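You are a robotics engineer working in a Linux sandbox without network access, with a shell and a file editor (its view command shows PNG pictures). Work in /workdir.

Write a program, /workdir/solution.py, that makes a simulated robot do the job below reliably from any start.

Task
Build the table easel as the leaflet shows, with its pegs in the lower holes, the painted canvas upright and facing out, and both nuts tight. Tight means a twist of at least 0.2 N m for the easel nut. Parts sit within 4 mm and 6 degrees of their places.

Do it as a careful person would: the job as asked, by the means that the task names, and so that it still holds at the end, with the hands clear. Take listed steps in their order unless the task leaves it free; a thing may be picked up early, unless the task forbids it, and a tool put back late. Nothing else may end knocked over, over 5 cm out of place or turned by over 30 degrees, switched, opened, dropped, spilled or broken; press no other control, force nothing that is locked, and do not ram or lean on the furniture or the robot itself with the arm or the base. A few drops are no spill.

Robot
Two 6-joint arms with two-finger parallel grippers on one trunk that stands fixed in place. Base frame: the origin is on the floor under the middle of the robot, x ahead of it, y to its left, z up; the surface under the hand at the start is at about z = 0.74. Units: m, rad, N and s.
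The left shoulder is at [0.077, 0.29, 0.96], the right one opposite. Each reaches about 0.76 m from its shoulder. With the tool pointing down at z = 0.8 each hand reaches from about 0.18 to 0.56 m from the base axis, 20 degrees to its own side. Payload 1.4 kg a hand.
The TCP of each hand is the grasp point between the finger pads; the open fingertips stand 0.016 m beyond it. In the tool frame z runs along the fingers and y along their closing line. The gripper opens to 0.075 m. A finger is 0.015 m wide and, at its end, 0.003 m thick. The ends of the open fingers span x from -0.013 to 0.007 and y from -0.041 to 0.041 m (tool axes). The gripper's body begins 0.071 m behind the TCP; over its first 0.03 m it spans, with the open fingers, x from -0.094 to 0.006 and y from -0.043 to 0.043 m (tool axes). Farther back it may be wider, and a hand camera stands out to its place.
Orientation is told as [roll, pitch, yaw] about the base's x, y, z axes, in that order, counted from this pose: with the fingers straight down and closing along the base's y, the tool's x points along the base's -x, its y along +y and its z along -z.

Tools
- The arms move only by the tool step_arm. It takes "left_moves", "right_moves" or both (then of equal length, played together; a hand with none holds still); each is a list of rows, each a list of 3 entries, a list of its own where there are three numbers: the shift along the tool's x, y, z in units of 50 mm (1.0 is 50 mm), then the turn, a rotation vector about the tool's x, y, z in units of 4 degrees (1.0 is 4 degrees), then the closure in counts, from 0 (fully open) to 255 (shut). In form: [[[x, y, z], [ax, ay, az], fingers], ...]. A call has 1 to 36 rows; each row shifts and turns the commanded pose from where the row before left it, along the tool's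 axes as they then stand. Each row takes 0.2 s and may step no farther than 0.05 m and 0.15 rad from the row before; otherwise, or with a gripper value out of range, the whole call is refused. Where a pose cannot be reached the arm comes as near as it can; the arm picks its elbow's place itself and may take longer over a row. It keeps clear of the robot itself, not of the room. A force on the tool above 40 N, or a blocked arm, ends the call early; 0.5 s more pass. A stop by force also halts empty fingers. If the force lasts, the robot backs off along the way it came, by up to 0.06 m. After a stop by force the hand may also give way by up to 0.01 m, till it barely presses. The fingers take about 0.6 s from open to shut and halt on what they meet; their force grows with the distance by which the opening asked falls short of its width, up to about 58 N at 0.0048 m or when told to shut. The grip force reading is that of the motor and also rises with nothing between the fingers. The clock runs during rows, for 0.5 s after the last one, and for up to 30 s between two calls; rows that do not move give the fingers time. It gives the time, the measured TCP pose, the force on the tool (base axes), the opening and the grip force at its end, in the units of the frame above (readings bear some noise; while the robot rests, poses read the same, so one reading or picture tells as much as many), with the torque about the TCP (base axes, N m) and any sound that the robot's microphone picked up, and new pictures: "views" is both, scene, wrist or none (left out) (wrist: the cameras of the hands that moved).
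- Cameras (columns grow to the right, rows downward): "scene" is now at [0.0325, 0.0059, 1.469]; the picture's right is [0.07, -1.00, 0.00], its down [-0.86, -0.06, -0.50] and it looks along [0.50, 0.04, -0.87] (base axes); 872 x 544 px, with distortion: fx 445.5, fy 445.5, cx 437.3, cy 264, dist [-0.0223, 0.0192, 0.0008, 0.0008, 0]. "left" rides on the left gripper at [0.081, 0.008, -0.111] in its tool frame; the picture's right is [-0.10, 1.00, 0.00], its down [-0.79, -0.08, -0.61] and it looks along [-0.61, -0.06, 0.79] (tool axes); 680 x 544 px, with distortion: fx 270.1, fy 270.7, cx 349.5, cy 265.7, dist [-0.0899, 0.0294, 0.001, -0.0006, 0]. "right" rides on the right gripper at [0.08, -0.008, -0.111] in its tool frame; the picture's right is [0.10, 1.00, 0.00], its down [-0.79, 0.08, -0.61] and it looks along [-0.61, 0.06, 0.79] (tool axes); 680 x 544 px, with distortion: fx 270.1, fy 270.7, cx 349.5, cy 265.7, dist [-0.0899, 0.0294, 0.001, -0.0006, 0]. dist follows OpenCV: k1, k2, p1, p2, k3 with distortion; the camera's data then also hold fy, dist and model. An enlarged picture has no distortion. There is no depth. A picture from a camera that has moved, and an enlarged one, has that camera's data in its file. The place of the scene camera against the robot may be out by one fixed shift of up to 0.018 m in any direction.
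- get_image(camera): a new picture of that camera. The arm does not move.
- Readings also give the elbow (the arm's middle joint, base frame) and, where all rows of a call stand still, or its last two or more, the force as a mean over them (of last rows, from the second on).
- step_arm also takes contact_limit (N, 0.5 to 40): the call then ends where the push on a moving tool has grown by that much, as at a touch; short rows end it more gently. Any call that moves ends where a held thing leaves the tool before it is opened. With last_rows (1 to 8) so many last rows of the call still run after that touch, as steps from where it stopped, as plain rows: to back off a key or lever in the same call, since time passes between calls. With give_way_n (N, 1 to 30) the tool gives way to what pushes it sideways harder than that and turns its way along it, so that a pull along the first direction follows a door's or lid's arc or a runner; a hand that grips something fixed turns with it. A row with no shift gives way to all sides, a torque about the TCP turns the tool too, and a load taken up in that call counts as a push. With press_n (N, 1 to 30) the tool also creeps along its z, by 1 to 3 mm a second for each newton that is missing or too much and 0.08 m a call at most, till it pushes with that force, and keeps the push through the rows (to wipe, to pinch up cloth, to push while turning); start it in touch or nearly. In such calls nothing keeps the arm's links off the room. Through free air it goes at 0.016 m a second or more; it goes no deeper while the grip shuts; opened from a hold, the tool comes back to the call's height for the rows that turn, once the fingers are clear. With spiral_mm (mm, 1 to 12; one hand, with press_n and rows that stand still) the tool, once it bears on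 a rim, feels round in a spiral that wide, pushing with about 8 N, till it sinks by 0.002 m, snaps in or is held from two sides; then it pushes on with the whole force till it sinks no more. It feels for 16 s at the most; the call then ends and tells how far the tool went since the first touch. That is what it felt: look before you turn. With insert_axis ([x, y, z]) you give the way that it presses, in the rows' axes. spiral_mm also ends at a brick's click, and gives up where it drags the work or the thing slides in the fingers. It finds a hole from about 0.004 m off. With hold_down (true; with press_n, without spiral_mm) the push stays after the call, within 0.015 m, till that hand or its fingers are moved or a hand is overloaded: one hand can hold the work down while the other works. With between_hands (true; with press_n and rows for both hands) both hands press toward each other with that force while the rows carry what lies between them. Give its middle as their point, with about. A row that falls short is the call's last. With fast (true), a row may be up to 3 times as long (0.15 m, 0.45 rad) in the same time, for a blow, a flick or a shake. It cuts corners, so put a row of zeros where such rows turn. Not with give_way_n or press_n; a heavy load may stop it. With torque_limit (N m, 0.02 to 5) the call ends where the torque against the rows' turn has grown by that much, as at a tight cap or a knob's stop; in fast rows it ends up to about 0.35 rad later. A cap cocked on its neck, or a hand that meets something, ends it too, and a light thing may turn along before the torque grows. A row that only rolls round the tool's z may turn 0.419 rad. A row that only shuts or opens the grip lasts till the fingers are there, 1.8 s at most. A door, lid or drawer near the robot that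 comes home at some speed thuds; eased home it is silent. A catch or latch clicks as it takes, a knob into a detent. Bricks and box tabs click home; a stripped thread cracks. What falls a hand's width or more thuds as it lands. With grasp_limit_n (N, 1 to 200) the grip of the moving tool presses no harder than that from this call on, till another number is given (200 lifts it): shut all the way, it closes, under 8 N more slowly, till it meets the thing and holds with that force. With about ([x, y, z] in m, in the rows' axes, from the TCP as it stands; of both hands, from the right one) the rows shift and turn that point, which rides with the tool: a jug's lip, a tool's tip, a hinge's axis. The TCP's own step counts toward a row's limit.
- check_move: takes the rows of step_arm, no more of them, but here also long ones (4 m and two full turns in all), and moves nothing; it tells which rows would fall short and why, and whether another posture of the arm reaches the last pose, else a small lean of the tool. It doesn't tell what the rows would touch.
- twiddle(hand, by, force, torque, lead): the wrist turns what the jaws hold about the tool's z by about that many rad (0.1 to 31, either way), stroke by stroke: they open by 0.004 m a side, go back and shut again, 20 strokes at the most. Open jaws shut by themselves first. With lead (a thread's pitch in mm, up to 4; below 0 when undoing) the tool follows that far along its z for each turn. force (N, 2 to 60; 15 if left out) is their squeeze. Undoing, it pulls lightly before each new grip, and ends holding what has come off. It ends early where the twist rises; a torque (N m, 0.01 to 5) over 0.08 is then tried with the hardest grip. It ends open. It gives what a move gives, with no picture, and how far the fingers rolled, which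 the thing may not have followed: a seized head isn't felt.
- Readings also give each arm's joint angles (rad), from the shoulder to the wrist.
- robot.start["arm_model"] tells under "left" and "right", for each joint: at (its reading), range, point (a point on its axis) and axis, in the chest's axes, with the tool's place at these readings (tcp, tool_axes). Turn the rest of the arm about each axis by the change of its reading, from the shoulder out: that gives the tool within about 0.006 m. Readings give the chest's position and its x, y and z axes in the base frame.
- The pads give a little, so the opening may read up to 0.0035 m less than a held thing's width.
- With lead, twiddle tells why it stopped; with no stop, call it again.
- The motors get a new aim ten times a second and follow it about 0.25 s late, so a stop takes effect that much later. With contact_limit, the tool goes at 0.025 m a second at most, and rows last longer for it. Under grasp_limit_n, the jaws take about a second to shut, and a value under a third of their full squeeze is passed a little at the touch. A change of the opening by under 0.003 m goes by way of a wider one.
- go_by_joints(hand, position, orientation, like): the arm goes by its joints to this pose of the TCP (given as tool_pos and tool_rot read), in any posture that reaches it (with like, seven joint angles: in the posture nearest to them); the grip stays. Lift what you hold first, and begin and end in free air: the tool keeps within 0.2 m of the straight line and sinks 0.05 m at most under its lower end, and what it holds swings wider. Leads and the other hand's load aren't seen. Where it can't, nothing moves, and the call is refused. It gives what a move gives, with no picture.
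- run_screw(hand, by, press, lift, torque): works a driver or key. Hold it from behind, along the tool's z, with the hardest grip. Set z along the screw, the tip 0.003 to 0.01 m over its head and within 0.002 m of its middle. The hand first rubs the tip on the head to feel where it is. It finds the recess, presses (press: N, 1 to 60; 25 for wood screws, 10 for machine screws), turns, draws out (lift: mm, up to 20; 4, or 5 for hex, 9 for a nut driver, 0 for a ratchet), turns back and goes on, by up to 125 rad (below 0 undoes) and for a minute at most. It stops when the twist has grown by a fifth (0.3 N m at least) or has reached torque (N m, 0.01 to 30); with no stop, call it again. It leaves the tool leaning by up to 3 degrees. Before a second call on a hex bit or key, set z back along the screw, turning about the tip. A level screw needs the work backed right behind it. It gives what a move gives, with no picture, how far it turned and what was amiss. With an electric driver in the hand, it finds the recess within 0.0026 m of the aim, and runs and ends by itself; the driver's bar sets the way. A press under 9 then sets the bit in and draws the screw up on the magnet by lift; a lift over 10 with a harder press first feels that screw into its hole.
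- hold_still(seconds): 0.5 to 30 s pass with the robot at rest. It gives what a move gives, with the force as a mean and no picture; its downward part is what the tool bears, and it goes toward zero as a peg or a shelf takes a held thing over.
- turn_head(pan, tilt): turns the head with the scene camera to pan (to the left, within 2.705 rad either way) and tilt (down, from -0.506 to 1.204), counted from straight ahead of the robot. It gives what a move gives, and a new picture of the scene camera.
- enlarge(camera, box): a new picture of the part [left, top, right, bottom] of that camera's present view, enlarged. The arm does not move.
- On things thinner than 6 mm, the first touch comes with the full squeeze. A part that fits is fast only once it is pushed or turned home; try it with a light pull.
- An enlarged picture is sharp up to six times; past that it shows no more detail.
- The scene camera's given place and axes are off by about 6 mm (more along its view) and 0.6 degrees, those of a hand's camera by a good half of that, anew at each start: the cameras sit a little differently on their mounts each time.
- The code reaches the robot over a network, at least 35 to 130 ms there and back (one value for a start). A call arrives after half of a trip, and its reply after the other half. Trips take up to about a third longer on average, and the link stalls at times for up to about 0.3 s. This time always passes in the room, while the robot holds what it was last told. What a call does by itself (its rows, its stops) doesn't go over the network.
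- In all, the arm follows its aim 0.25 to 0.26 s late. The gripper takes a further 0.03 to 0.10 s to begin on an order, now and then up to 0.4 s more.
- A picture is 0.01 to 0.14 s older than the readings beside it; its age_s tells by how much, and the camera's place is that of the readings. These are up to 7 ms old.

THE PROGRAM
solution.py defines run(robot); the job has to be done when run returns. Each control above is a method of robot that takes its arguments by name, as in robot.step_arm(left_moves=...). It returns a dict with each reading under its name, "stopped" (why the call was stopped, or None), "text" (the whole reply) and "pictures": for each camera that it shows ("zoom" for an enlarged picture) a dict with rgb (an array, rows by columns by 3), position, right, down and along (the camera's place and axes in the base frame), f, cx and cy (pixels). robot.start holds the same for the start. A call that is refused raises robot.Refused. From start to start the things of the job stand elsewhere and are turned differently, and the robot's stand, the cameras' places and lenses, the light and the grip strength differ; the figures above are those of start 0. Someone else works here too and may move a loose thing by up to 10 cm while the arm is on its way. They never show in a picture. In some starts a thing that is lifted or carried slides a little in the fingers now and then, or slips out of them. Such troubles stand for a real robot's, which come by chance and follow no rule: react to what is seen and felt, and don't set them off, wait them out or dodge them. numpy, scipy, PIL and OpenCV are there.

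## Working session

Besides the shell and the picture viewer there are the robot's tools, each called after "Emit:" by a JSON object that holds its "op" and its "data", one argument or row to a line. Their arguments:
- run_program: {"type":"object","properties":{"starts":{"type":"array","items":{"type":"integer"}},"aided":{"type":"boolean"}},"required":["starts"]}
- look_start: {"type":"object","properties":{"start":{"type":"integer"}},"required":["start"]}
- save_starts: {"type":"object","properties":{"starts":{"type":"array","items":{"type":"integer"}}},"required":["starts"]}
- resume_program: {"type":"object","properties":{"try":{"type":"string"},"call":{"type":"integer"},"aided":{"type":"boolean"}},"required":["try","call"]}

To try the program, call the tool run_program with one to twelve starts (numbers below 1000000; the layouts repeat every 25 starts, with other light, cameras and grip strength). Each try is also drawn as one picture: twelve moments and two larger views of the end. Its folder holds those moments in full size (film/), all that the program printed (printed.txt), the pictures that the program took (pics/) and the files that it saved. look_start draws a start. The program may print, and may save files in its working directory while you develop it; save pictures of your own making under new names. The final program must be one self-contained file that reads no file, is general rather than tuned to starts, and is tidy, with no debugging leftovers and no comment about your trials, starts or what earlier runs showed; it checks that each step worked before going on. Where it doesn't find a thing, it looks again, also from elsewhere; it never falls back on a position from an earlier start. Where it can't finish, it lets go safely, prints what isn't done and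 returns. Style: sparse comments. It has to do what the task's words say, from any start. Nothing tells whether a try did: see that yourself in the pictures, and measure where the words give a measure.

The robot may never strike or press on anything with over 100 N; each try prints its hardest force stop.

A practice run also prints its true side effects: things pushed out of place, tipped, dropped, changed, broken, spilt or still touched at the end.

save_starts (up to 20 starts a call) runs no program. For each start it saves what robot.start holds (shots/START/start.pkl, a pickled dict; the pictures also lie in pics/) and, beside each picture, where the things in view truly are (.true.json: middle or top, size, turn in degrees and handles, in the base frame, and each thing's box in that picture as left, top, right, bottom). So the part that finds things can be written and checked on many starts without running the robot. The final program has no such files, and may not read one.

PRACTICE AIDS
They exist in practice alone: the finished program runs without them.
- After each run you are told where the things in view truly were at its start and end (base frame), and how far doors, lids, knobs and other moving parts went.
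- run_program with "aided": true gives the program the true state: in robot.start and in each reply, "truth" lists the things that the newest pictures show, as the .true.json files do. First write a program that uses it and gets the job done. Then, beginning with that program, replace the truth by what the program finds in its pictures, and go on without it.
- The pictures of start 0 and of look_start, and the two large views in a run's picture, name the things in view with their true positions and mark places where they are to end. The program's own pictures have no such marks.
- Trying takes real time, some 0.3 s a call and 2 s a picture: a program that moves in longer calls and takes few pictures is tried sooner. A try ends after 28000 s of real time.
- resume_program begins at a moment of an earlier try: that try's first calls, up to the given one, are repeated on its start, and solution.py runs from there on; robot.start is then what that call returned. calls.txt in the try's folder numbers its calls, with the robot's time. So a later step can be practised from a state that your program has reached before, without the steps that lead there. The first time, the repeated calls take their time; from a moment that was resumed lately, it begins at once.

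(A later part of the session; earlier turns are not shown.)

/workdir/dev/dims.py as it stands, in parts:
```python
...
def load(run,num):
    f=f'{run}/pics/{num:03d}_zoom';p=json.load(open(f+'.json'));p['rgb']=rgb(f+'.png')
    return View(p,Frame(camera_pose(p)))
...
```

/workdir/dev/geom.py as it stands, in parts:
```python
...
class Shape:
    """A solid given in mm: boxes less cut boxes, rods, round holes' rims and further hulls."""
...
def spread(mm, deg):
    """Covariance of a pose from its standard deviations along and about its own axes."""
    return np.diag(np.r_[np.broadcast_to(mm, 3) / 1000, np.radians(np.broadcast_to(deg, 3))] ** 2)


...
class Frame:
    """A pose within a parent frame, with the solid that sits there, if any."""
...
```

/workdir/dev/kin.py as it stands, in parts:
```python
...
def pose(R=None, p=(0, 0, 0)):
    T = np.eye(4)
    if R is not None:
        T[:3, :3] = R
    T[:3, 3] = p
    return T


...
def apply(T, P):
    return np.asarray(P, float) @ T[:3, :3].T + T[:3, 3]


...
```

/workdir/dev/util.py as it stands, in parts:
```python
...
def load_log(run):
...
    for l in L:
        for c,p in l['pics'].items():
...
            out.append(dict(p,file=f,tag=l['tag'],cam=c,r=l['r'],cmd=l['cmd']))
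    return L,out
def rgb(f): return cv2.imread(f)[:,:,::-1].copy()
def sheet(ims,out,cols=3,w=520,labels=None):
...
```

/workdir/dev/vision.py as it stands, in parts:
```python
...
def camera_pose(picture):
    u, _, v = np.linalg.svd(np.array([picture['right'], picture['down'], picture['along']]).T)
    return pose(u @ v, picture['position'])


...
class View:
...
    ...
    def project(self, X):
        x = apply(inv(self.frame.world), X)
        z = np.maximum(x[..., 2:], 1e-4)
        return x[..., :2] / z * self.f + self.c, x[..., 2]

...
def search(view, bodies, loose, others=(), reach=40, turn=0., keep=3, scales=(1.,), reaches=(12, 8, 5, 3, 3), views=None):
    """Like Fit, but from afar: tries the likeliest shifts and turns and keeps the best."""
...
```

```bash
cd /workdir; cat dev/vision.py dev/dims.py
```

```text
from geom import *


def camera_pose(picture):
    u, _, v = np.linalg.svd(np.array([picture['right'], picture['down'], picture['along']]).T)
    return pose(u @ v, picture['position'])


OPPONENT = np.array([[1 / 3, 1 / 3, 1 / 3], [2.2, -2.2, 0], [0.6, 0.6, -1.2]], np.float32)


class View:
    """A picture without distortion, taken from a frame."""

    def __init__(self, picture, frame):
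        rgb = np.ascontiguousarray(picture['rgb'])
        self.frame, self.f = frame, float(picture['f'])
        self.c = np.array([picture['cx'], picture['cy']], float)
        self.size = np.array(rgb.shape[1::-1])
        if picture.get('dist') is not None:
            K = np.array([[self.f, 0, self.c[0]], [0, picture.get('fy', self.f), self.c[1]], [0, 0, 1]])
            new = K.copy()
            new[1, 1] = self.f
            maps = cv2.initUndistortRectifyMap(K, np.array(picture['dist'], float), None, new, tuple(self.size), cv2.CV_32FC1)
            rgb = cv2.remap(rgb, *maps, cv2.INTER_CUBIC, borderMode=cv2.BORDER_REPLICATE)
        self.rgb = rgb
        self.light = rgb.astype(np.float32) + 14

    def tones(self, shrink=1):
        w, h = self.size // shrink
        small = cv2.resize(self.light[:h * shrink, :w * shrink], (w, h), interpolation=cv2.INTER_AREA)
        return cv2.transform(np.log(small), OPPONENT)

    def project(self, X):
        x = apply(inv(self.frame.world), X)
        z = np.maximum(x[..., 2:], 1e-4)
        return x[..., :2] / z * self.f + self.c, x[..., 2]

    def ray(self, u):
        u = (np.asarray(u, float) - self.c) / self.f
        return np.concatenate([u, np.ones(u.shape[:-1] + (1,))], -1) @ self.frame.world[:3, :3].T

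    def on_level(self, u, z):
        eye, d = self.frame.world[:3, 3], self.ray(u)
        return eye + d * ((z - eye[2]) / d[..., 2:])

    def inside(self, u, margin=0):
        return ((u > margin) & (u < self.size - 1 - margin)).all(-1)


def rarity(normals):
    """Weights, 1 on average, that favour the edges whose direction few others share."""
    w = (((normals @ normals.T) ** 8).mean(1) + 0.04) ** -0.7
    return (w / w.mean()).astype(np.float32)


class Trace:
    """The visible edge points of one body in one view."""

    def __init__(self, view, body, others=(), spacing=7., window=None):
        self.view, self.body = view, body
        W, eye = body.world, view.frame.world[:3, 3]
        P, D, label = body.shape.edges(apply(inv(W), eye))
        X = apply(W, P)
        u, z = view.project(X)
        keep = (z > 0.02) & view.inside(u, 4)
        if window is not None:
            keep &= window(body, P)
        step = np.minimum(np.r_[0, np.linalg.norm(np.diff(u, axis=0), axis=1)], spacing)
        step[1:][label[1:] != label[:-1]] = spacing / 2
        rounded = (label >= 1000) | np.r_[False, (np.diff(D, axis=0) != 0).any(1)]
        cell = np.floor(np.cumsum(step * np.where(rounded, 1.8, 1)) / spacing)
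        index = np.flatnonzero(keep & np.r_[True, cell[1:] != cell[:-1]])
        for other in [body] + [o for o in others if o is not body]:
            if len(index):
                back = inv(other.world)
                grow = 0. if other is body else getattr(other, 'halo', 0.)
                index = index[~other.shape.hides(apply(back, X[index]), apply(back, eye), grow)]
        self.index, self.P, self.D, self.label = index, P[index], D[index], label[index]
        self.update()

    def __len__(self):
        return len(self.P)

    def update(self):
        W = self.body.world
        self.X = apply(W, self.P)
        self.u, self.z = self.view.project(self.X)
        t = self.view.project(self.X + self.D @ W[:3, :3].T * 1e-4)[0] - self.u
        self.t = t / np.maximum(np.linalg.norm(t, axis=1, keepdims=True), 1e-9)
        self.n = self.t[:, ::-1] * (1, -1)

    def profiles(self, reach):
        """Edge strength at whole pixels from -reach to reach across each edge point."""
        k = np.arange(-reach - 3, reach + 4, dtype=np.float32)
        base = self.u[:, None] + self.n[:, None] * k[:, None]
        total = 0
        for along in (-2., 0., 2.):
            at = (base + along * self.t[:, None]).astype(np.float32)
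            total = total + cv2.remap(self.view.light, at, None, cv2.INTER_LINEAR, borderMode=cv2.BORDER_REPLICATE)
        slope = (total[:, 4:-2] - total[:, 2:-4]) * 0.3 + (total[:, 5:-1] - total[:, 1:-5]) * 0.2
        slope = (slope / total.mean(1, keepdims=True)) @ OPPONENT.T
        same = (self.label[1:] == self.label[:-1]) & (np.abs((self.t[1:] * self.t[:-1]).sum(1)) > 0.97)
        same &= np.linalg.norm(np.diff(self.u, axis=0), axis=1) < 16
        mean, count = slope.copy(), np.ones(len(slope), np.float32)
        share = same.astype(np.float32) * 0.5
        mean[1:] += slope[:-1] * share[:, None, None]
        mean[:-1] += slope[1:] * share[:, None, None]
        count[1:] += share
        count[:-1] += share
        return np.linalg.norm(mean, axis=2) / count[:, None]

    def seek(self, reach):
        """The strongest three edges near each point: their offsets and their weights."""
        S = self.profiles(reach + 1)
        a, b, c = S[:, :-2], S[:, 1:-1], S[:, 2:]
        peak = np.where((b >= a) & (b > c), b, 0)
        order = np.argsort(-peak, axis=1)[:, :3]
        where = np.arange(-reach, reach + 1) + 0.5 * (a - c) / np.minimum(a - 2 * b + c, -1e-6)
        strength = np.take_along_axis(peak, order, 1)
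        self.found = np.take_along_axis(where, order, 1) + (self.n * self.u).sum(1)[:, None]
        self.weight = strength ** 2 / (strength ** 2 + 0.045 ** 2) * (0.35 + 0.65 * strength / (strength[:, :1] + 1e-6))
        self.weight[strength < 0.012] = 0
        self.normal = self.n

    def misses(self, sigma):
        """Offset to the matched edge and the match's weight, for each point."""
        r = self.found - (self.normal * self.u).sum(1)[:, None]
        w = self.weight / (1 + (r / sigma) ** 2) ** 2
        best = np.argmax(w, 1)[:, None]
        return np.take_along_axis(r, best, 1)[:, 0], np.take_along_axis(w, best, 1)[:, 0]

    def gradient(self):
        """Pixels across each edge for a metre that the point moves."""
        C = self.view.frame.world
        n = self.normal
        g = np.c_[n * self.view.f, -(n * (self.u - self.view.c)).sum(1)] / self.z[:, None]
        return g @ C[:3, :3].T


class Fit:
    """Moves the loose frames till the bodies' edges lie on the edges in the views."""

    def __init__(self, views, bodies, loose, others=(), reaches=(10, 6, 4, 3), priors=None, window=None, spacing=7.):
        self.frames = frames = list(loose)
        priors = [(priors or {}).get(f, f.T).copy() for f in frames]
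        info = [np.linalg.inv(loose[f]) for f in frames]
        n = 6 * len(frames)
        others = list(dict.fromkeys(list(bodies) + list(others)))
        H = np.eye(n)
        for reach in reaches:
            traces = [t for t in (Trace(v, b, others, spacing, window) for v in views for b in bodies) if len(t) > 3]
            for t in traces:
                t.seek(reach)
            for sigma in (reach * 0.6, reach * 0.45, reach * 0.4):
                H, b = np.zeros((n, n)), np.zeros(n)
                for k, f in enumerate(frames):
                    s = slice(6 * k, 6 * k + 6)
                    H[s, s] = info[k]
                    b[s] = -info[k] @ offset(priors[k], f.T)
                for t in traces:
                    r, w = t.misses(sigma)
                    J = self.rows(t)
                    w = w / (sigma * 0.7) ** 2 / max(1., len(t) / 60.) ** 0.5
                    H += J.T @ (J * w[:, None])
                    b += J.T @ (w * r)
                for k, d in enumerate(np.linalg.solve(H, b).reshape(-1, 6)):
                    frames[k].T = frames[k].T @ nudge(d)
                for t in traces:
                    t.update()
        self.traces, self.H = traces, H
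        self.cost = sum(offset(p, f.T) @ i @ offset(p, f.T) for p, f, i in zip(priors, frames, info))
        self.support, self.count = {b: 0. for b in bodies}, {b: 0 for b in bodies}
        for t in traces:
            r, w = t.misses(1.8)
            self.support[t.body] += np.minimum(w * 2.2, 1) @ rarity(t.n)
            self.count[t.body] += len(t)
        self.total = sum(self.support.values())
        self.quality = self.total / max(1, sum(self.count.values()))

    def rows(self, t):
        g = t.gradient()
        J = np.zeros((len(t), 6 * len(self.frames)))
        own, eye = t.body.lineage(), t.view.frame.lineage()
        for k, f in enumerate(self.frames):
            sign = (f in own) - (f in eye)
            if sign:
                W = f.world
                J[:, 6 * k:6 * k + 6] = sign * np.c_[g @ W[:3, :3], np.cross(t.X - W[:3, 3], g) @ W[:3, :3]]
        return J

    def share(self, body):
        return self.support[body] / max(8, self.count[body])


def edge_maps(tones, blur, turns=8):
    """Saturated edge strength for each direction of the normal, widened by blur."""
    gx = cv2.Sobel(tones, cv2.CV_32F, 1, 0, scale=0.125)
    gy = cv2.Sobel(tones, cv2.CV_32F, 0, 1, scale=0.125)
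    xx, xy, yy = (gx * gx).sum(2), (gx * gy).sum(2), (gy * gy).sum(2)
    maps = []
    for a in np.arange(turns) * np.pi / turns:
        c, s = np.float32(math.cos(a)), np.float32(math.sin(a))
        along = c * c * xx + 2 * c * s * xy + s * s * yy
        e = np.maximum(along - 2.5 * (xx + yy - along), 0)
        e = e / (e + 0.05 ** 2)
        maps.append(cv2.GaussianBlur(cv2.dilate(e, np.ones((blur, blur), np.uint8)), (0, 0), blur / 3))
    return np.array(maps)


def slide(view, bodies, others, reach, turns=(0.,), keep=3, scales=(1.,)):
    """Likely shifts (pixels), turns and scales of the bodies' edges within the picture."""
    traces = [t for t in (Trace(view, b, others, 9.) for b in bodies) if len(t)]
    if sum(map(len, traces)) < 8:
        return []
    u, n = np.vstack([t.u for t in traces]), np.vstack([t.n for t in traces])
    pick = np.unique(np.linspace(0, len(u) - 1, 260).astype(int))
    u, n = u[pick], n[pick]
    share = rarity(n)
    k = 2 if reach < 45 else 3 if reach < 90 else 4
    small = view.tones(k)
    R = int(reach / k) + 1
    maps = edge_maps(small, 3)
    maps -= cv2.blur(maps.transpose(1, 2, 0), (21, 21)).transpose(2, 0, 1) * 0.7
    maps = np.pad(maps, ((0, 0), (R, R), (R, R)))
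    middle, found = u.mean(0), []
    for turn in turns:
        M = rz(turn)[:2, :2]
        bins = np.round((np.arctan2(n[:, 1], n[:, 0]) + turn) / np.pi * 8).astype(int) % 8
        for scale in scales:
            at = np.round(((u - middle) @ M.T * scale + middle + 0.5) / k - 0.5).astype(int)
            score = np.zeros((2 * R + 1, 2 * R + 1), np.float32)
            for (x, y), j, w in zip(at, bins, share):
                if 0 <= x < small.shape[1] and 0 <= y < small.shape[0]:
                    score += w * maps[j, y:y + 2 * R + 1, x:x + 2 * R + 1]
            peaks = np.argwhere(score == cv2.dilate(score, np.ones((5, 5), np.uint8)))
            peaks = peaks[np.argsort(-score[tuple(peaks.T)])[:keep]]
            found += [(score[y, x] / len(u), np.array([x - R, y - R]) * k, turn, scale) for y, x in peaks]
    best = []
    for s, d, turn, scale in sorted(found, key=lambda c: -c[0]):
        if len(best) < keep and all(np.linalg.norm(d - o[1]) > 5 * k or abs(turn - o[2]) > 0.12 for o in best):
            best.append((s, d, turn, scale))
    return [(traces, ((np.vstack([t.u for t in traces]) - middle) @ rz(turn)[:2, :2].T * scale + middle + d))
            for s, d, turn, scale in best]


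def carry(traces, target, loose, priors):
    """Moves the loose frames so that the traces' points come near the target pixels."""
    holder = Fit.__new__(Fit)
    holder.frames = frames = list(loose)
    for _ in range(4):
        H, b = np.zeros((6 * len(frames),) * 2), np.zeros(6 * len(frames))
        for k, f in enumerate(frames):
            s = slice(6 * k, 6 * k + 6)
            H[s, s] = np.linalg.inv(loose[f])
            b[s] = -H[s, s] @ offset(priors[f], f.T)
        at = 0
        for t in traces:
            t.update()
            for axis in (0, 1):
                t.normal = np.tile(np.eye(2)[axis], (len(t), 1))
                J = holder.rows(t)
                H += J.T @ J * 2 / len(target)
                b += J.T @ (target[at:at + len(t), axis] - t.u[:, axis]) * 2 / len(target)
            at += len(t)
        for f, d in zip(frames, np.linalg.solve(H, b).reshape(-1, 6)):
            f.T = f.T @ nudge(d)


def search(view, bodies, loose, others=(), reach=40, turn=0., keep=3, scales=(1.,), reaches=(12, 8, 5, 3, 3), views=None):
    """Like Fit, but from afar: tries the likeliest shifts and turns and keeps the best."""
    priors = {f: f.T.copy() for f in loose}
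    others = list(bodies) + list(others)
    turns = np.linspace(-turn, turn, 1 + 2 * int(math.ceil(turn / 0.04)))
    best = None
    for traces, target in slide(view, bodies, others, reach, turns, keep, scales) or [(None, None)]:
        for f in loose:
            f.T = priors[f].copy()
        if traces:
            carry(traces, target, loose, priors)
        fit = Fit(views or [view], bodies, loose, others, reaches, priors)
        fit.merit = fit.total * (0.5 + fit.quality) - 0.5 * fit.cost
        if best is None or fit.merit > best[0].merit:
            best = fit, {f: f.T for f in loose}
    for f in loose:
        f.T = best[1][f]
    for t in best[0].traces:
        t.update()
    return best[0]
from vision import *
from util import *
np.set_printoptions(precision=2,suppress=True,linewidth=170)
def rail(L=100,W=15,H=18,a=43.5,b=76.5,d=9): return Shape([(-L,L,-W,W,0,H)],[(-b,-a,-W,W,d,H),(a,b,-W,W,d,H)])
def foot(W=16,y0=-65,H=18,sx=15,sy=12,T=32,hx=9.5,hy=6.5,n0=40,n1=71,d=9,lean=8):
    R=pose(rx(-math.radians(lean)),(0,0,H/1000));k=sy/math.cos(math.radians(lean))
    return Shape([(-W,W,y0,y0+175,0,H)],[(-W,W,n0,n1,0,d)],parts=[(R,Shape([(-sx,sx,-sy,sy,-6,T)],[(-hx,hx,-hy,hy,-6,T)]))],lines=[((-sx,y,H),(sx,y,H)) for y in (-k,k)])
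def upright(W=9,D=6,H=213,T=233,r=3,h0=62,h1=86,rh=3.2): return Shape([(-W,W,-D,D,0,H)],rods=[((0,0,H),(0,0,T),r,1)],rims=[((0,-D,h),EY,rh) for h in (h0,h1)])
def ledge(L=100,y0=-33,y1=13,H=13,T=21,lip=-27,a=50,b=70,hy=7): return Shape([(-L,L,y0,y1,0,H),(-L,L,y0,lip,H,T)],[(-b,-a,-hy,hy,0,H),(a,b,-hy,hy,0,H)])
def head(L=85,y0=-30,y1=14,H=10,B=-11,lip=-25,s=60,r=3.5): return Shape([(-L,L,y0,y1,0,H),(-L,L,y0,lip,B,0)],rims=[((x,0,H),EZ,r) for x in (-s,s)])
def peg(r=6.5,B=-22,p=3,L=12): return Shape(rods=[((0,B,0),(0,0,0),r,0,1),((0,0,0),(0,L,0),p)])
def nut(r=13,z=4,H=14,h=3): return Shape(rods=[((0,0,z),(0,0,H),r,0,1)],rims=[((0,0,H),EZ,h)])
def canvas(L=90,D=7,H=129): return Shape([(-L,L,-D,D,0,H)])
def load(run,num):
    f=f'{run}/pics/{num:03d}_zoom';p=json.load(open(f+'.json'));p['rgb']=rgb(f+'.png')
    return View(p,Frame(camera_pose(p)))
import inspect
def measure(make,jobs,free,ims,reaches=(9,6,4,3,3,2),**init):
    par={k:float(v.default) for k,v in inspect.signature(make).parameters.items()};par.update(init)
    bodies=[]
    for v,T,reach in jobs:
        b=Frame(T,shape=make(**par));bodies.append(b)
        search(v,[b],{b:spread(30,12)},reach=reach,turn=0.12,keep=5,scales=(.94,1,1.06),reaches=(16,12,8,5))
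    for reach in reaches:
        S=make(**par);dS=[make(**{**par,k:par[k]+1e-3}) for k in free];n=len(free)
        Hs=np.eye(n)*0.05;bs=np.zeros(n);fits=[]
        for (v,_,_),b in zip(jobs,bodies):
            b.shape=S;F=Fit([v],[b],{b:spread(30,12)},reaches=(reach,),spacing=4);fits.append(F)
            t=F.traces[0];r,w=t.misses(reach*.45);eye=apply(inv(b.world),v.frame.world[:3,3]);g=t.gradient()@b.world[:3,:3]
            Jp=np.array([((d.edges(eye)[0][t.index]-t.P)*g).sum(1)/1e-3 for d in dS]).T;J=F.rows(t)
            A=np.linalg.solve(J.T@(J*w[:,None])+np.eye(6),J.T*w);Jp=Jp-J@(A@Jp);r=r-J@(A@r)
            Hs+=Jp.T@(Jp*w[:,None]);bs+=Jp.T@(w*r)
        for k,d in zip(free,np.linalg.solve(Hs,bs)): par[k]+=d
    print(make.__name__,' '.join(f'{k}={par[k]:.2f}({s:.2f})' for k,s in zip(free,np.sqrt(np.diag(np.linalg.inv(Hs))))),np.array([F.quality for F in fits]))
    ims+=[overlay(F.traces[0].view,F.traces,25) for F in fits]
    return par,bodies
def at(make,c,yaw,R=np.eye(3)):
    R=rz(math.radians(yaw))@R;return pose(R,np.array(c)-R@make().centre)
if __name__=='__main__':
    V=lambda n:load('runs/006_start1',n);ims=[]
    T=at(rail,(0.513,0.002,0.749),133);measure(rail,[(V(4),T,100),(V(48),T,70)],'W H a b d'.split(),ims)
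    T=at(foot,(0.448,-0.174,0.772),-55);T1=at(foot,(0.68,-0.095,0.766),-158)
    measure(foot,[(V(5),T,100),(V(6),T1,100),(V(58),T,70),(V(70),T,70)],'W y0 H sx sy T hx hy n0 n1 d'.split(),ims)
    T=at(head,(0.39,0.135,0.747),-179,rx(-.19));measure(head,[(V(11),T,30),(V(33),T,70),(V(39),T,70)],'y0 y1 H B lip s r'.split(),ims)
    T=at(ledge,(0.588,0.329,0.764),-23,rx(-.25));measure(ledge,[(V(9),T,100),(V(45),T,70)],'y0 y1 H T lip a b hy'.split(),ims)
    T=at(upright,(0.355,0.325,0.76),0,rx(math.pi/2)@rz(math.pi));measure(upright,[(V(7),T,60)],'W H r h0 h1 rh'.split(),ims)
    T=at(upright,(0.355,0.325,0.76),0,rx(math.pi/2)@rz(math.pi))
    measure(peg,[(V(76),pose(rz(-1.55),(0.348,-0.276,0.752)),90),(V(82),pose(rz(-1.55),(0.348,-0.276,0.752)),90)],'B p L'.split(),ims)
    T=at(nut,(0.511,-0.437,0.747),0);measure(nut,[(V(88),T,100),(V(94),T,100)],'z h'.split(),ims)
    sheet([ims[i] for i in (2,6,9,10)],'pics/s1.png',2,700)
```

```bash
cd /workdir; cat dev/explore.py dev/util.py; ls runs; ls /tmp/*.py
```

```text
import sys,pickle,time
from kin import *
np.set_printoptions(precision=4,suppress=True,linewidth=150)
def cam_pose(p):
    u,_,v=np.linalg.svd(np.array([p['right'],p['down'],p['along']]).T)
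    return pose(u@v,p['position'])
class X:
    def __init__(s,robot):
        s.r=robot;s.cmd={};s.log=[];s.last=robot.start;s.f={'left':0,'right':0}
        s.mount={h:inv(read_pose(robot.start,h))@cam_pose(robot.start['pictures'][h]) for h in SIDE}
        s.n=0
    def rec(s,tag,r):
        s.last=r;s.n+=1
        s.log.append(dict(tag=tag,n=s.n,cmd={h:s.cmd[h].copy() for h in s.cmd},r={k:v for k,v in r.items() if k not in('pictures',)},pics={c:{k:v for k,v in p.items() if k!='rgb'} for c,p in r.get('pictures',{}).items()}))
        pickle.dump(s.log,open('log.pkl','wb'));return r
    def gbj(s,h,T,tag='gbj'):
        r=s.r.go_by_joints(hand=h,position=T[:3,3].tolist(),orientation=euler_of(T));s.cmd[h]=ik(SIDE[h],T,-1);return s.rec(tag,r)
    def go(s,h,T,tag='go',f=None,line=False,**k):
        if f is not None:s.f[h]=f
        q=ik(SIDE[h],T);q0=s.cmd[h];T0=fk(SIDE[h],q0)
        if q is None: print('unreachable',tag);return None
        n=max(1,int(np.ceil(max(gap(T0,T)[0]/0.025,np.abs(q0-q).max()/0.1,gap(T0,T)[1]/0.1))))
        Ts=[blend(T0,T,i/n) if line else fk(SIDE[h],q0+(q-q0)*i/n) for i in range(n+1)]
        rows=[row_between(a,b,s.f[h]) for a,b in zip(Ts,Ts[1:])];s.cmd[h]=q
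        for i in range(0,n,36): r=s.rec(tag,s.r.step_arm(**{h+'_moves':rows[i:i+36]},**k))
        if r['stopped']: print(tag,r['stopped'])
        return r
    def img(s,c,tag=''): return s.rec(tag,s.r.get_image(camera=c))['pictures'][c]
    def zoom(s,c,p,P,z,tag=''):
        x=apply(inv(cam_pose(p)),P);u=x[:2]/x[2];r2=u@u;u=u*(1+p['dist'][0]*r2+p['dist'][1]*r2*r2)*p['f']+(p['cx'],p['cy'])
        H,W=p['rgb'].shape[:2];w=np.array([W,H])/z/2;u=np.clip(u,w,np.array([W,H])-w)
        return s.rec(tag,s.r.enlarge(camera=c,box=[int(v) for v in np.r_[u-w,u+w]]))['pictures']['zoom']
def tool(p,yaw=0,pitch=0,roll=0): return pose(rz(math.radians(yaw))@ry(-math.radians(pitch))@rx(math.radians(roll))@DOWN,p)
import pickle,glob,json,os
import numpy as np,cv2
def load_log(run):
    L=pickle.load(open(f'{run}/log.pkl','rb'));out=[];F={c:[f for f in sorted(glob.glob(f'{run}/pics/*_{c}.png')) if '/000_' not in f] for c in ('left','right','scene','zoom')}
    for l in L:
        for c,p in l['pics'].items():
            f=F[c].pop(0)
            out.append(dict(p,file=f,tag=l['tag'],cam=c,r=l['r'],cmd=l['cmd']))
    return L,out
def rgb(f): return cv2.imread(f)[:,:,::-1].copy()
def sheet(ims,out,cols=3,w=520,labels=None):
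    ims=[cv2.imread(i) if isinstance(i,str) else np.ascontiguousarray(i[:,:,::-1]) for i in ims]
    h=int(max(i.shape[0]*w/i.shape[1] for i in ims));rows=-(-len(ims)//cols)
    W=np.zeros((rows*h,cols*w,3),np.uint8)
    for k,i in enumerate(ims):
        i=cv2.resize(i,(w,int(i.shape[0]*w/i.shape[1])),interpolation=cv2.INTER_AREA)
        if labels: cv2.putText(i,str(labels[k]),(4,16),0,0.55,(0,255,255),2)
        W[k//cols*h:k//cols*h+i.shape[0],k%cols*w:k%cols*w+w]=i
    cv2.imwrite(out,W)
def overlay(view,traces,crop=None,zoom=1):
    im=cv2.resize(view.rgb,None,fx=zoom,fy=zoom,interpolation=cv2.INTER_CUBIC) if zoom!=1 else view.rgb.copy()
    U=[]
    for t in traces:
        if t.view is not view or not len(t): continue
        t.update();w=t.misses(1.8)[1] if hasattr(t,'found') else np.zeros(len(t));U.append(t.u)
        for u,k in zip(t.u,w): cv2.circle(im,tuple(int(v) for v in ((u+.5)*zoom-.5)*8),9,(0,255,0) if k>0.25 else (255,0,255),-1,cv2.LINE_AA,3)
    if crop and U:
        U=np.vstack(U)*zoom;a=np.maximum(U.min(0)-crop,0).astype(int);b=(U.max(0)+crop).astype(int)
        s=np.array([im.shape[1],im.shape[0]]);c=(a+b)//2;k=min(1,max((b-a)/s));h=(s*k/2).astype(int);c=np.clip(c,h,s-h)
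        im=im[c[1]-h[1]:c[1]+h[1],c[0]-h[0]:c[0]+h[0]]
    return im
002_start1
003_start1
004_start1
005_start1
005_start2
005_start3
005_start4
006_start1
007_start1
007_start2
007_start5
/tmp/a.py
/tmp/g.py
```

View /workdir/start0/pics/000_scene.png

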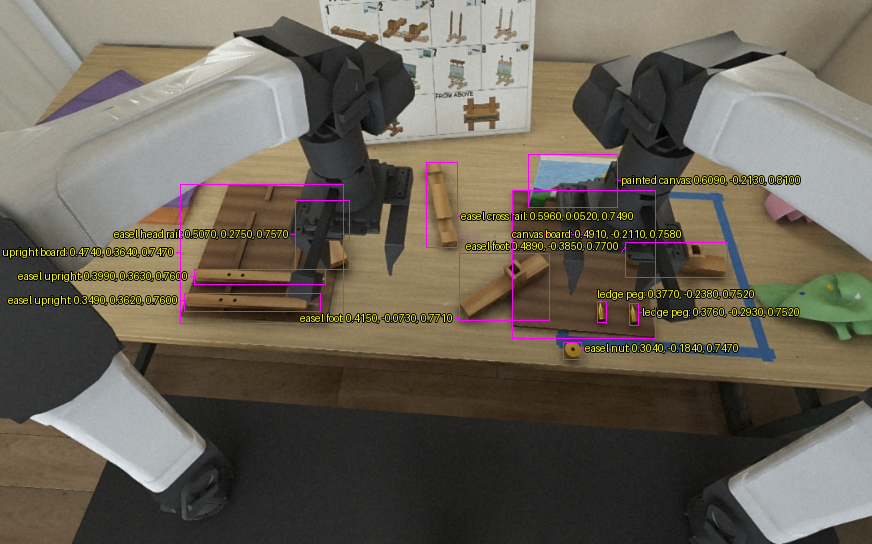

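```bash
cd /workdir; ls pics runs/007_start1 runs/006_start1; ls runs/007_start1/pics | head -30; cat shots/0/pics/000_scene.true.json | head -c 3500; cat /tmp/g.py
```

```text
pics:
all.png
s1.png
s2.png

runs/006_start1:
calls.txt
film
film.png
log.pkl
pics
printed.txt
solution.py

runs/007_start1:
calls.txt
film
film.png
log.pkl
pics
printed.txt
solution.py
000_left.json
000_left.png
000_right.json
000_right.png
000_scene.json
000_scene.png
003_scene.json
003_scene.png
004_zoom.json
004_zoom.png
005_zoom.json
005_zoom.png
006_zoom.json
006_zoom.png
007_left.json
007_left.png
009_left.json
009_left.png
010_left.json
010_left.png
012_left.json
012_left.png
013_left.json
013_left.png
015_left.json
015_left.png
016_left.json
016_left.png
017_left.json
017_left.png
{"time_s": 0.0, "things": [{"name": "easel cross rail", "centre": [0.596, 0.052, 0.749], "size": [0.2, 0.03, 0.018], "yaw": 14.0, "tilt": 0, "foot_top_z": [0.74, 0.758], "box": [426, 162, 457, 247]}, {"name": "easel foot", "centre": [0.489, -0.385, 0.77], "size": [0.032, 0.175, 0.052], "yaw": -3.0, "tilt": 2, "foot_top_z": [0.74, 0.799], "box": [625, 242, 727, 277]}, {"name": "easel upright", "centre": [0.349, 0.362, 0.76], "size": [0.018, 0.012, 0.233], "yaw": 1.0, "tilt": 90, "foot_top_z": [0.754, 0.766], "box": [184, 293, 320, 311]}, {"name": "ledge peg", "centre": [0.377, -0.238, 0.752], "size": [0.013, 0.013, 0.036], "yaw": -91.0, "tilt": 90, "foot_top_z": [0.746, 0.759], "box": [597, 301, 606, 322]}, {"name": "easel foot", "centre": [0.415, -0.073, 0.771], "size": [0.032, 0.175, 0.052], "yaw": 37.0, "tilt": 4, "foot_top_z": [0.74, 0.802], "box": [459, 253, 549, 320]}, {"name": "easel upright", "centre": [0.399, 0.363, 0.76], "size": [0.018, 0.012, 0.233], "yaw": 1.0, "tilt": 90, "foot_top_z": [0.754, 0.766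], "box": [194, 269, 325, 284]}, {"name": "ledge peg", "centre": [0.376, -0.293, 0.752], "size": [0.013, 0.013, 0.036], "yaw": -91.0, "tilt": 90, "foot_top_z": [0.746, 0.759], "box": [629, 303, 638, 325]}, {"name": "easel ledge", "centre": [0.661, 0.233, 0.75], "size": [0.2, 0.046, 0.021], "yaw": 89.0, "tilt": 0, "foot_top_z": [0.74, 0.761]}, {"name": "painted canvas", "centre": [0.609, -0.213, 0.81], "size": [0.18, 0.014, 0.129], "yaw": -91.0, "tilt": 0, "foot_top_z": [0.746, 0.875], "box": [528, 154, 617, 207]}, {"name": "easel head rail", "centre": [0.507, 0.275, 0.757], "size": [0.17, 0.044, 0.021], "yaw": 32.0, "tilt": 1, "foot_top_z": [0.746, 0.768], "box": [295, 200, 349, 269]}, {"name": "easel nut", "centre": [0.579, -0.338, 0.75], "size": [0.026, 0.026, 0.014], "yaw": -72.0, "tilt": 41, "foot_top_z": [0.735, 0.766]}, {"name": "easel nut", "centre": [0.304, -0.184, 0.747], "size": [0.026, 0.026, 0.014], "yaw": 134.0, "tilt": 0, "foot_top_z": [0.74, 0.754], "box": [563, 342, 581, 359]}, {"name": "canvas board", "centre": [0.491, -0.211, 0.758], "size": [0.24, 0.3, 0.036], "yaw": -91.0, "tilt": 0, "foot_top_z": [0.74, 0.776], "box": [512, 190, 655, 338]}, {"name": "upright board", "centre": [0.474, 0.364, 0.747], "size": [0.26, 0.3, 0.015], "yaw": -89.0, "tilt": 0, "foot_top_z": [0.74, 0.755], "box": [180, 184, 343, 323]}]}import sys;sys.path.insert(0,'/workdir/dev')
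from vision import *
from util import *
L,P=load_log('runs/007_start1')
Z=[p for p in P if p['tag']=='grip']
def rect(p,plane,val,ur,vr,k=3):
    p=dict(p,rgb=rgb(p['file']));v=View(p,Frame(camera_pose(p)));T=read_pose(p['r'],'right')
    print(apply(inv(T),v.frame.T[:3,3]))
    a=np.arange(ur[0]*k,ur[1]*k)/k;b=np.arange(vr[0]*k,vr[1]*k)/k;A,B=np.meshgrid(a,b);C=A*0+val
    X=np.stack([B,C,A] if plane=='y' else [C,B,A],-1)/1000
    u=v.project(apply(T,X))[0].astype(np.float32);im=cv2.remap(v.rgb,u,None,cv2.INTER_LINEAR);im=(255*(im/255.)**.55).astype(np.uint8)
    for t in range(-300,300,20):
        if ur[0]<t<ur[1]: x=(t-ur[0])*k;cv2.line(im,(x,0),(x,9999),(0,0,255) if t else (255,0,0),1);cv2.putText(im,str(t),(x+1,12),0,.4,(255,0,0),1)
        if vr[0]<t<vr[1]: y=(t-vr[0])*k;cv2.line(im,(0,y),(9999,y),(0,0,255) if t else (255,0,0),1);cv2.putText(im,str(t),(1,y-2),0,.4,(255,0,0),1)
    return im
sheet([rect(Z[1],'y',37.5,(-230,40),(-130,110)),rect(Z[1],'y',-37.5,(-230,40),(-130,110))],'pics/s1.png',2,810)
rect(Z[0],'y',0,(-2,2),(-2,2));rect(Z[2],'y',0,(-2,2),(-2,2))
```

```bash
cd /workdir; cat >> dev/util.py <<'E'
def load_pics(run):
    L,P=load_log(run);last=None;k=0
    for l in L:
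        if 'left_tool_pos' in l['r']: last=l['r']
        for c in l['pics']:
            P[k]['r']=last;k+=1
    return P
E
sed -i "s/L,P=load_log('runs\/007_start1')/P=load_pics('runs\/007_start1')/" /tmp/g.py; python /tmp/g.py; ls runs/002_start1/pics runs/003_start1/pics | head -40
```

```text
[ 0.3538632   0.45913699 -0.08240197]
[ 0.3538632   0.45913699 -0.08240197]
[-0.36586988 -0.44824493 -0.08314434]
[-0.45647659  0.34616722 -0.078734  ]
runs/002_start1/pics:
000_left.json
000_left.png
000_right.json
000_right.png
000_scene.json
000_scene.png

runs/003_start1/pics:
000_left.json
000_left.png
000_right.json
000_right.png
000_scene.json
000_scene.png
001_scene.json
001_scene.png
002_scene.json
002_scene.png
003_zoom.json
003_zoom.png
004_zoom.json
004_zoom.png
005_zoom.json
005_zoom.png
006_zoom.json
006_zoom.png
007_zoom.json
007_zoom.png
008_zoom.json
008_zoom.png
009_zoom.json
009_zoom.png
010_zoom.json
010_zoom.png
011_zoom.json
011_zoom.png
012_zoom.json
012_zoom.png
013_zoom.json
```

View /workdir/pics/s1.png

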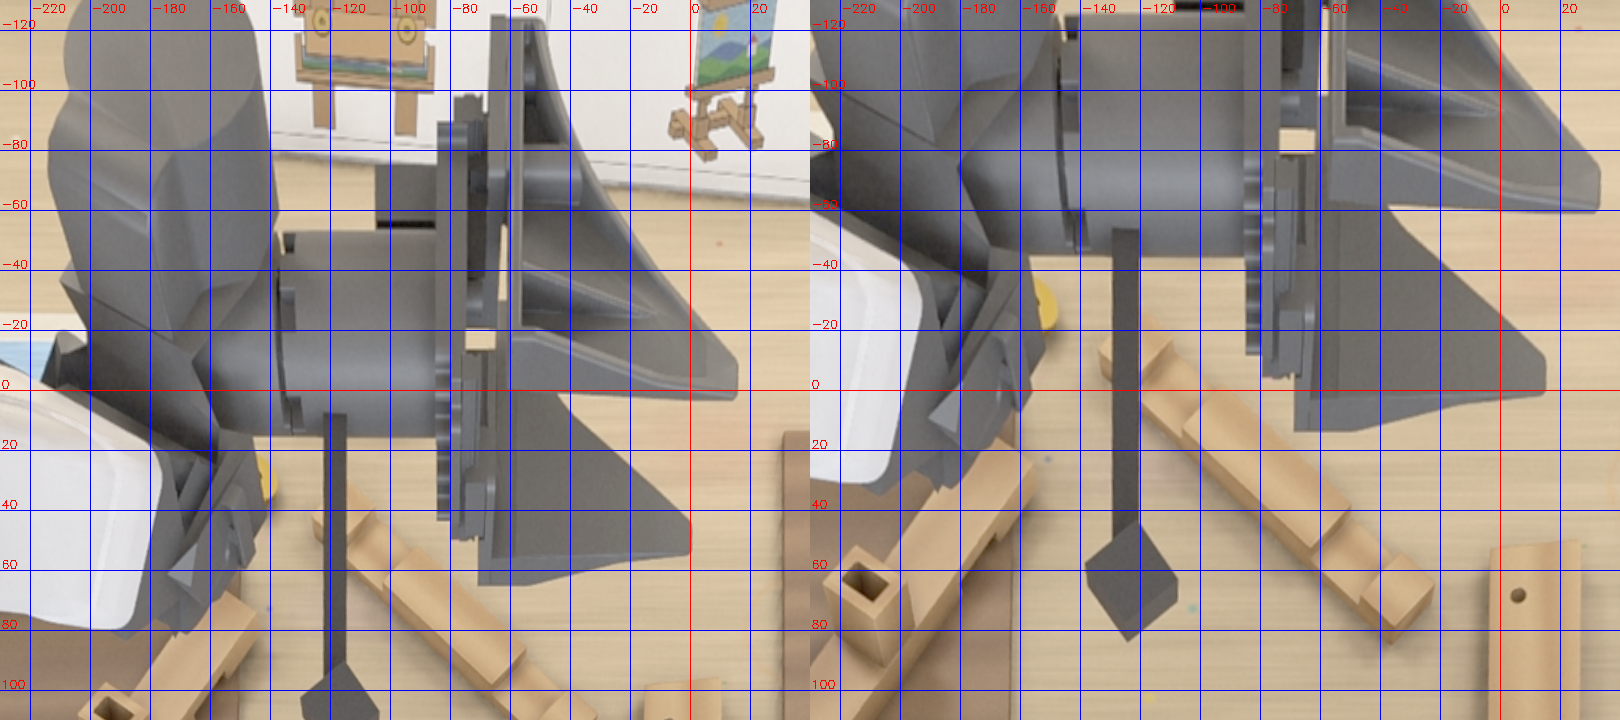

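```bash
cd /workdir; python - <<'E'
import sys;sys.path.insert(0,'dev')
from util import *
sheet(['runs/007_start1/pics/004_zoom.png','runs/007_start1/pics/005_zoom.png','runs/007_start2/pics/004_zoom.png','runs/007_start2/pics/005_zoom.png'],'pics/s1.png',2,800)
E
python - <<'E'
import json
for s in (1,2,5):
    print(s)
    for t in json.load(open(f'/workdir/shots/{s}/pics/000_scene.true.json'))['things']: print('  ',t['name'],t['centre'],t['yaw'],t['tilt'],t['foot_top_z'])
E
```

```text
1
   easel cross rail [0.513, 0.002, 0.749] 133.0 0 [0.74, 0.758]
   easel foot [0.448, -0.174, 0.772] -55.0 0 [0.746, 0.798]
   easel upright [0.355, 0.325, 0.76] 0.0 90 [0.754, 0.766]
   ledge peg [0.344, -0.276, 0.752] -89.0 90 [0.746, 0.759]
   easel foot [0.68, -0.095, 0.766] -158.0 0 [0.74, 0.792]
   easel upright [0.405, 0.325, 0.76] 0.0 90 [0.754, 0.766]
   ledge peg [0.345, -0.331, 0.752] -89.0 90 [0.746, 0.759]
   easel ledge [0.588, 0.329, 0.764] -23.0 15 [0.741, 0.787]
   painted canvas [0.575, -0.243, 0.81] -89.0 0 [0.746, 0.875]
   easel head rail [0.39, 0.135, 0.747] -179.0 11 [0.733, 0.762]
   easel nut [0.511, -0.437, 0.747] -73.0 0 [0.74, 0.754]
   easel nut [0.595, -0.115, 0.75] -139.0 29 [0.735, 0.765]
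   canvas board [0.457, -0.245, 0.758] -89.0 0 [0.74, 0.776]
   upright board [0.48, 0.325, 0.747] -90.0 0 [0.74, 0.755]
2
   easel cross rail [0.441, 0.044, 0.749] 9.0 0 [0.74, 0.758]
   easel foot [0.535, -0.077, 0.766] 68.0 0 [0.74, 0.792]
   easel upright [0.358, 0.288, 0.76] 4.0 90 [0.754, 0.766]
   ledge peg [0.36, -0.295, 0.752] -87.0 90 [0.746, 0.759]
   easel foot [0.539, -0.387, 0.771] -176.0 4 [0.74, 0.803]
   easel upright [0.408, 0.291, 0.76] 4.0 90 [0.754, 0.766]
   ledge peg [0.363, -0.35, 0.752] -87.0 90 [0.746, 0.759]
   easel ledge [0.543, 0.408, 0.756] 167.0 0 [0.746, 0.767]
   painted canvas [0.589, -0.253, 0.81] -87.0 0 [0.746, 0.875]
   easel head rail [0.633, 0.219, 0.754] 166.0 10 [0.736, 0.771]
   easel nut [0.406, -0.063, 0.747] -17.0 0 [0.74, 0.754]
   easel nut [0.683, -0.228, 0.747] 168.0 0 [0.74, 0.754]
   canvas board [0.472, -0.259, 0.758] -87.0 0 [0.74, 0.776]
   upright board [0.483, 0.297, 0.747] -86.0 0 [0.74, 0.755]
5
   easel cross rail [0.496, 0.03, 0.749] 90.0 0 [0.74, 0.758]
   easel foot [0.317, 0.004, 0.766] 164.0 0 [0.74, 0.792]
   easel upright [0.328, 0.307, 0.76] -2.0 90 [0.754, 0.766]
   ledge peg [0.317, -0.274, 0.752] -90.0 90 [0.746, 0.759]
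   easel foot [0.375, -0.195, 0.772] 70.0 0 [0.746, 0.798]
   easel upright [0.378, 0.306, 0.76] -2.0 90 [0.754, 0.766]
   ledge peg [0.317, -0.329, 0.752] -90.0 90 [0.746, 0.759]
   easel ledge [0.576, 0.379, 0.76] -170.0 5 [0.74, 0.78]
   painted canvas [0.548, -0.245, 0.81] -90.0 0 [0.746, 0.875]
   easel head rail [0.576, 0.123, 0.751] 87.0 11 [0.733, 0.77]
   easel nut [0.435, 0.047, 0.747] 119.0 0 [0.74, 0.754]
   easel nut [0.274, -0.394, 0.747] -92.0 0 [0.74, 0.754]
   canvas board [0.43, -0.245, 0.758] -90.0 0 [0.74, 0.776]
   upright board [0.453, 0.303, 0.747] -92.0 0 [0.74, 0.755]
```

View /workdir/pics/s1.png

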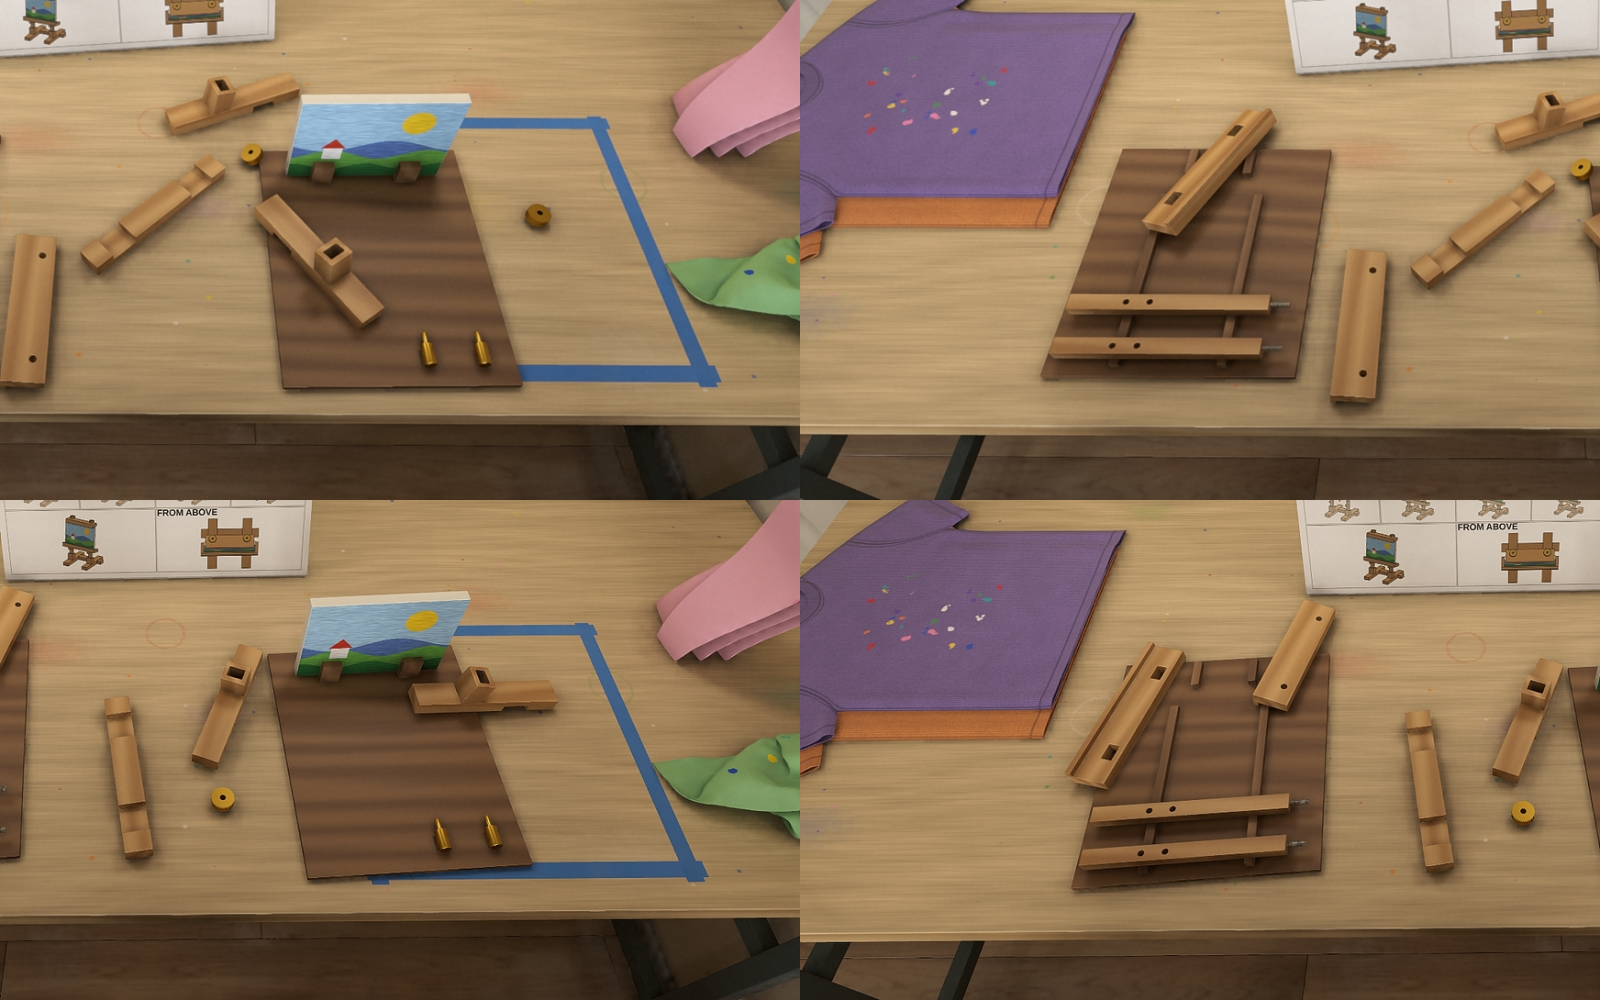

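```bash
cd /workdir; cat > /tmp/b.py <<'E'
import sys;sys.path.insert(0,'/workdir/dev')
from vision import *
from util import *
def V(p): return View(dict(p,rgb=rgb(p['file'])),Frame(camera_pose(p)))
def rect(v,T,z,ur,vr,k=2):
    a=np.arange(ur[0]*k,ur[1]*k)/k;b=np.arange(vr[0]*k,vr[1]*k)/k;A,B=np.meshgrid(a,b)
    X=np.stack([A,-B,A*0+z],-1)/1000
    u=v.project(apply(T,X))[0].astype(np.float32);im=cv2.remap(v.rgb,u,None,cv2.INTER_CUBIC);im=(255*(im/255.)**.7).astype(np.uint8)
    for t in range(-300,300,20):
        if ur[0]<t<ur[1]: x=(t-ur[0])*k;cv2.line(im,(x,0),(x,9999),(0,0,255) if t else (255,0,0),1);cv2.putText(im,str(t),(x+1,12),0,.4,(255,0,0),1)
        if vr[0]<t<vr[1]: y=(t-vr[0])*k;cv2.line(im,(0,y),(9999,y),(0,0,255) if t else (255,0,0),1);cv2.putText(im,str(-t),(1,y-2),0,.4,(255,0,0),1)
    return im
P=load_pics('runs/007_start5');Z=[p for p in P if p['tag']=='board']
ims=[]
for p,c,yaw,W,z in ((Z[0],(0.43,-0.245,0.74),-90,120,6),(Z[1],(0.453,0.303,0.74),-92,130,14)):
    v=V(p);b=Frame(pose(rz(math.radians(yaw)),c),shape=Shape([(-W,W,-150,150,0,6)]))
    F=search(v,[b],{b:spread((20,20,5),(1,1,2))},reach=40,turn=.04);print(F.quality,b.T[:3,3])
    ims.append(rect(v,b.T,z,(-150,150),(-170,170),3))
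sheet(ims,'pics/s1.png',2,800)
E
python /tmp/b.py
```

```text
0.8697781467705172 [ 0.44018985 -0.23772266  0.73404263]
0.8675904190326331 [0.45677699 0.3071493  0.74536131]
```

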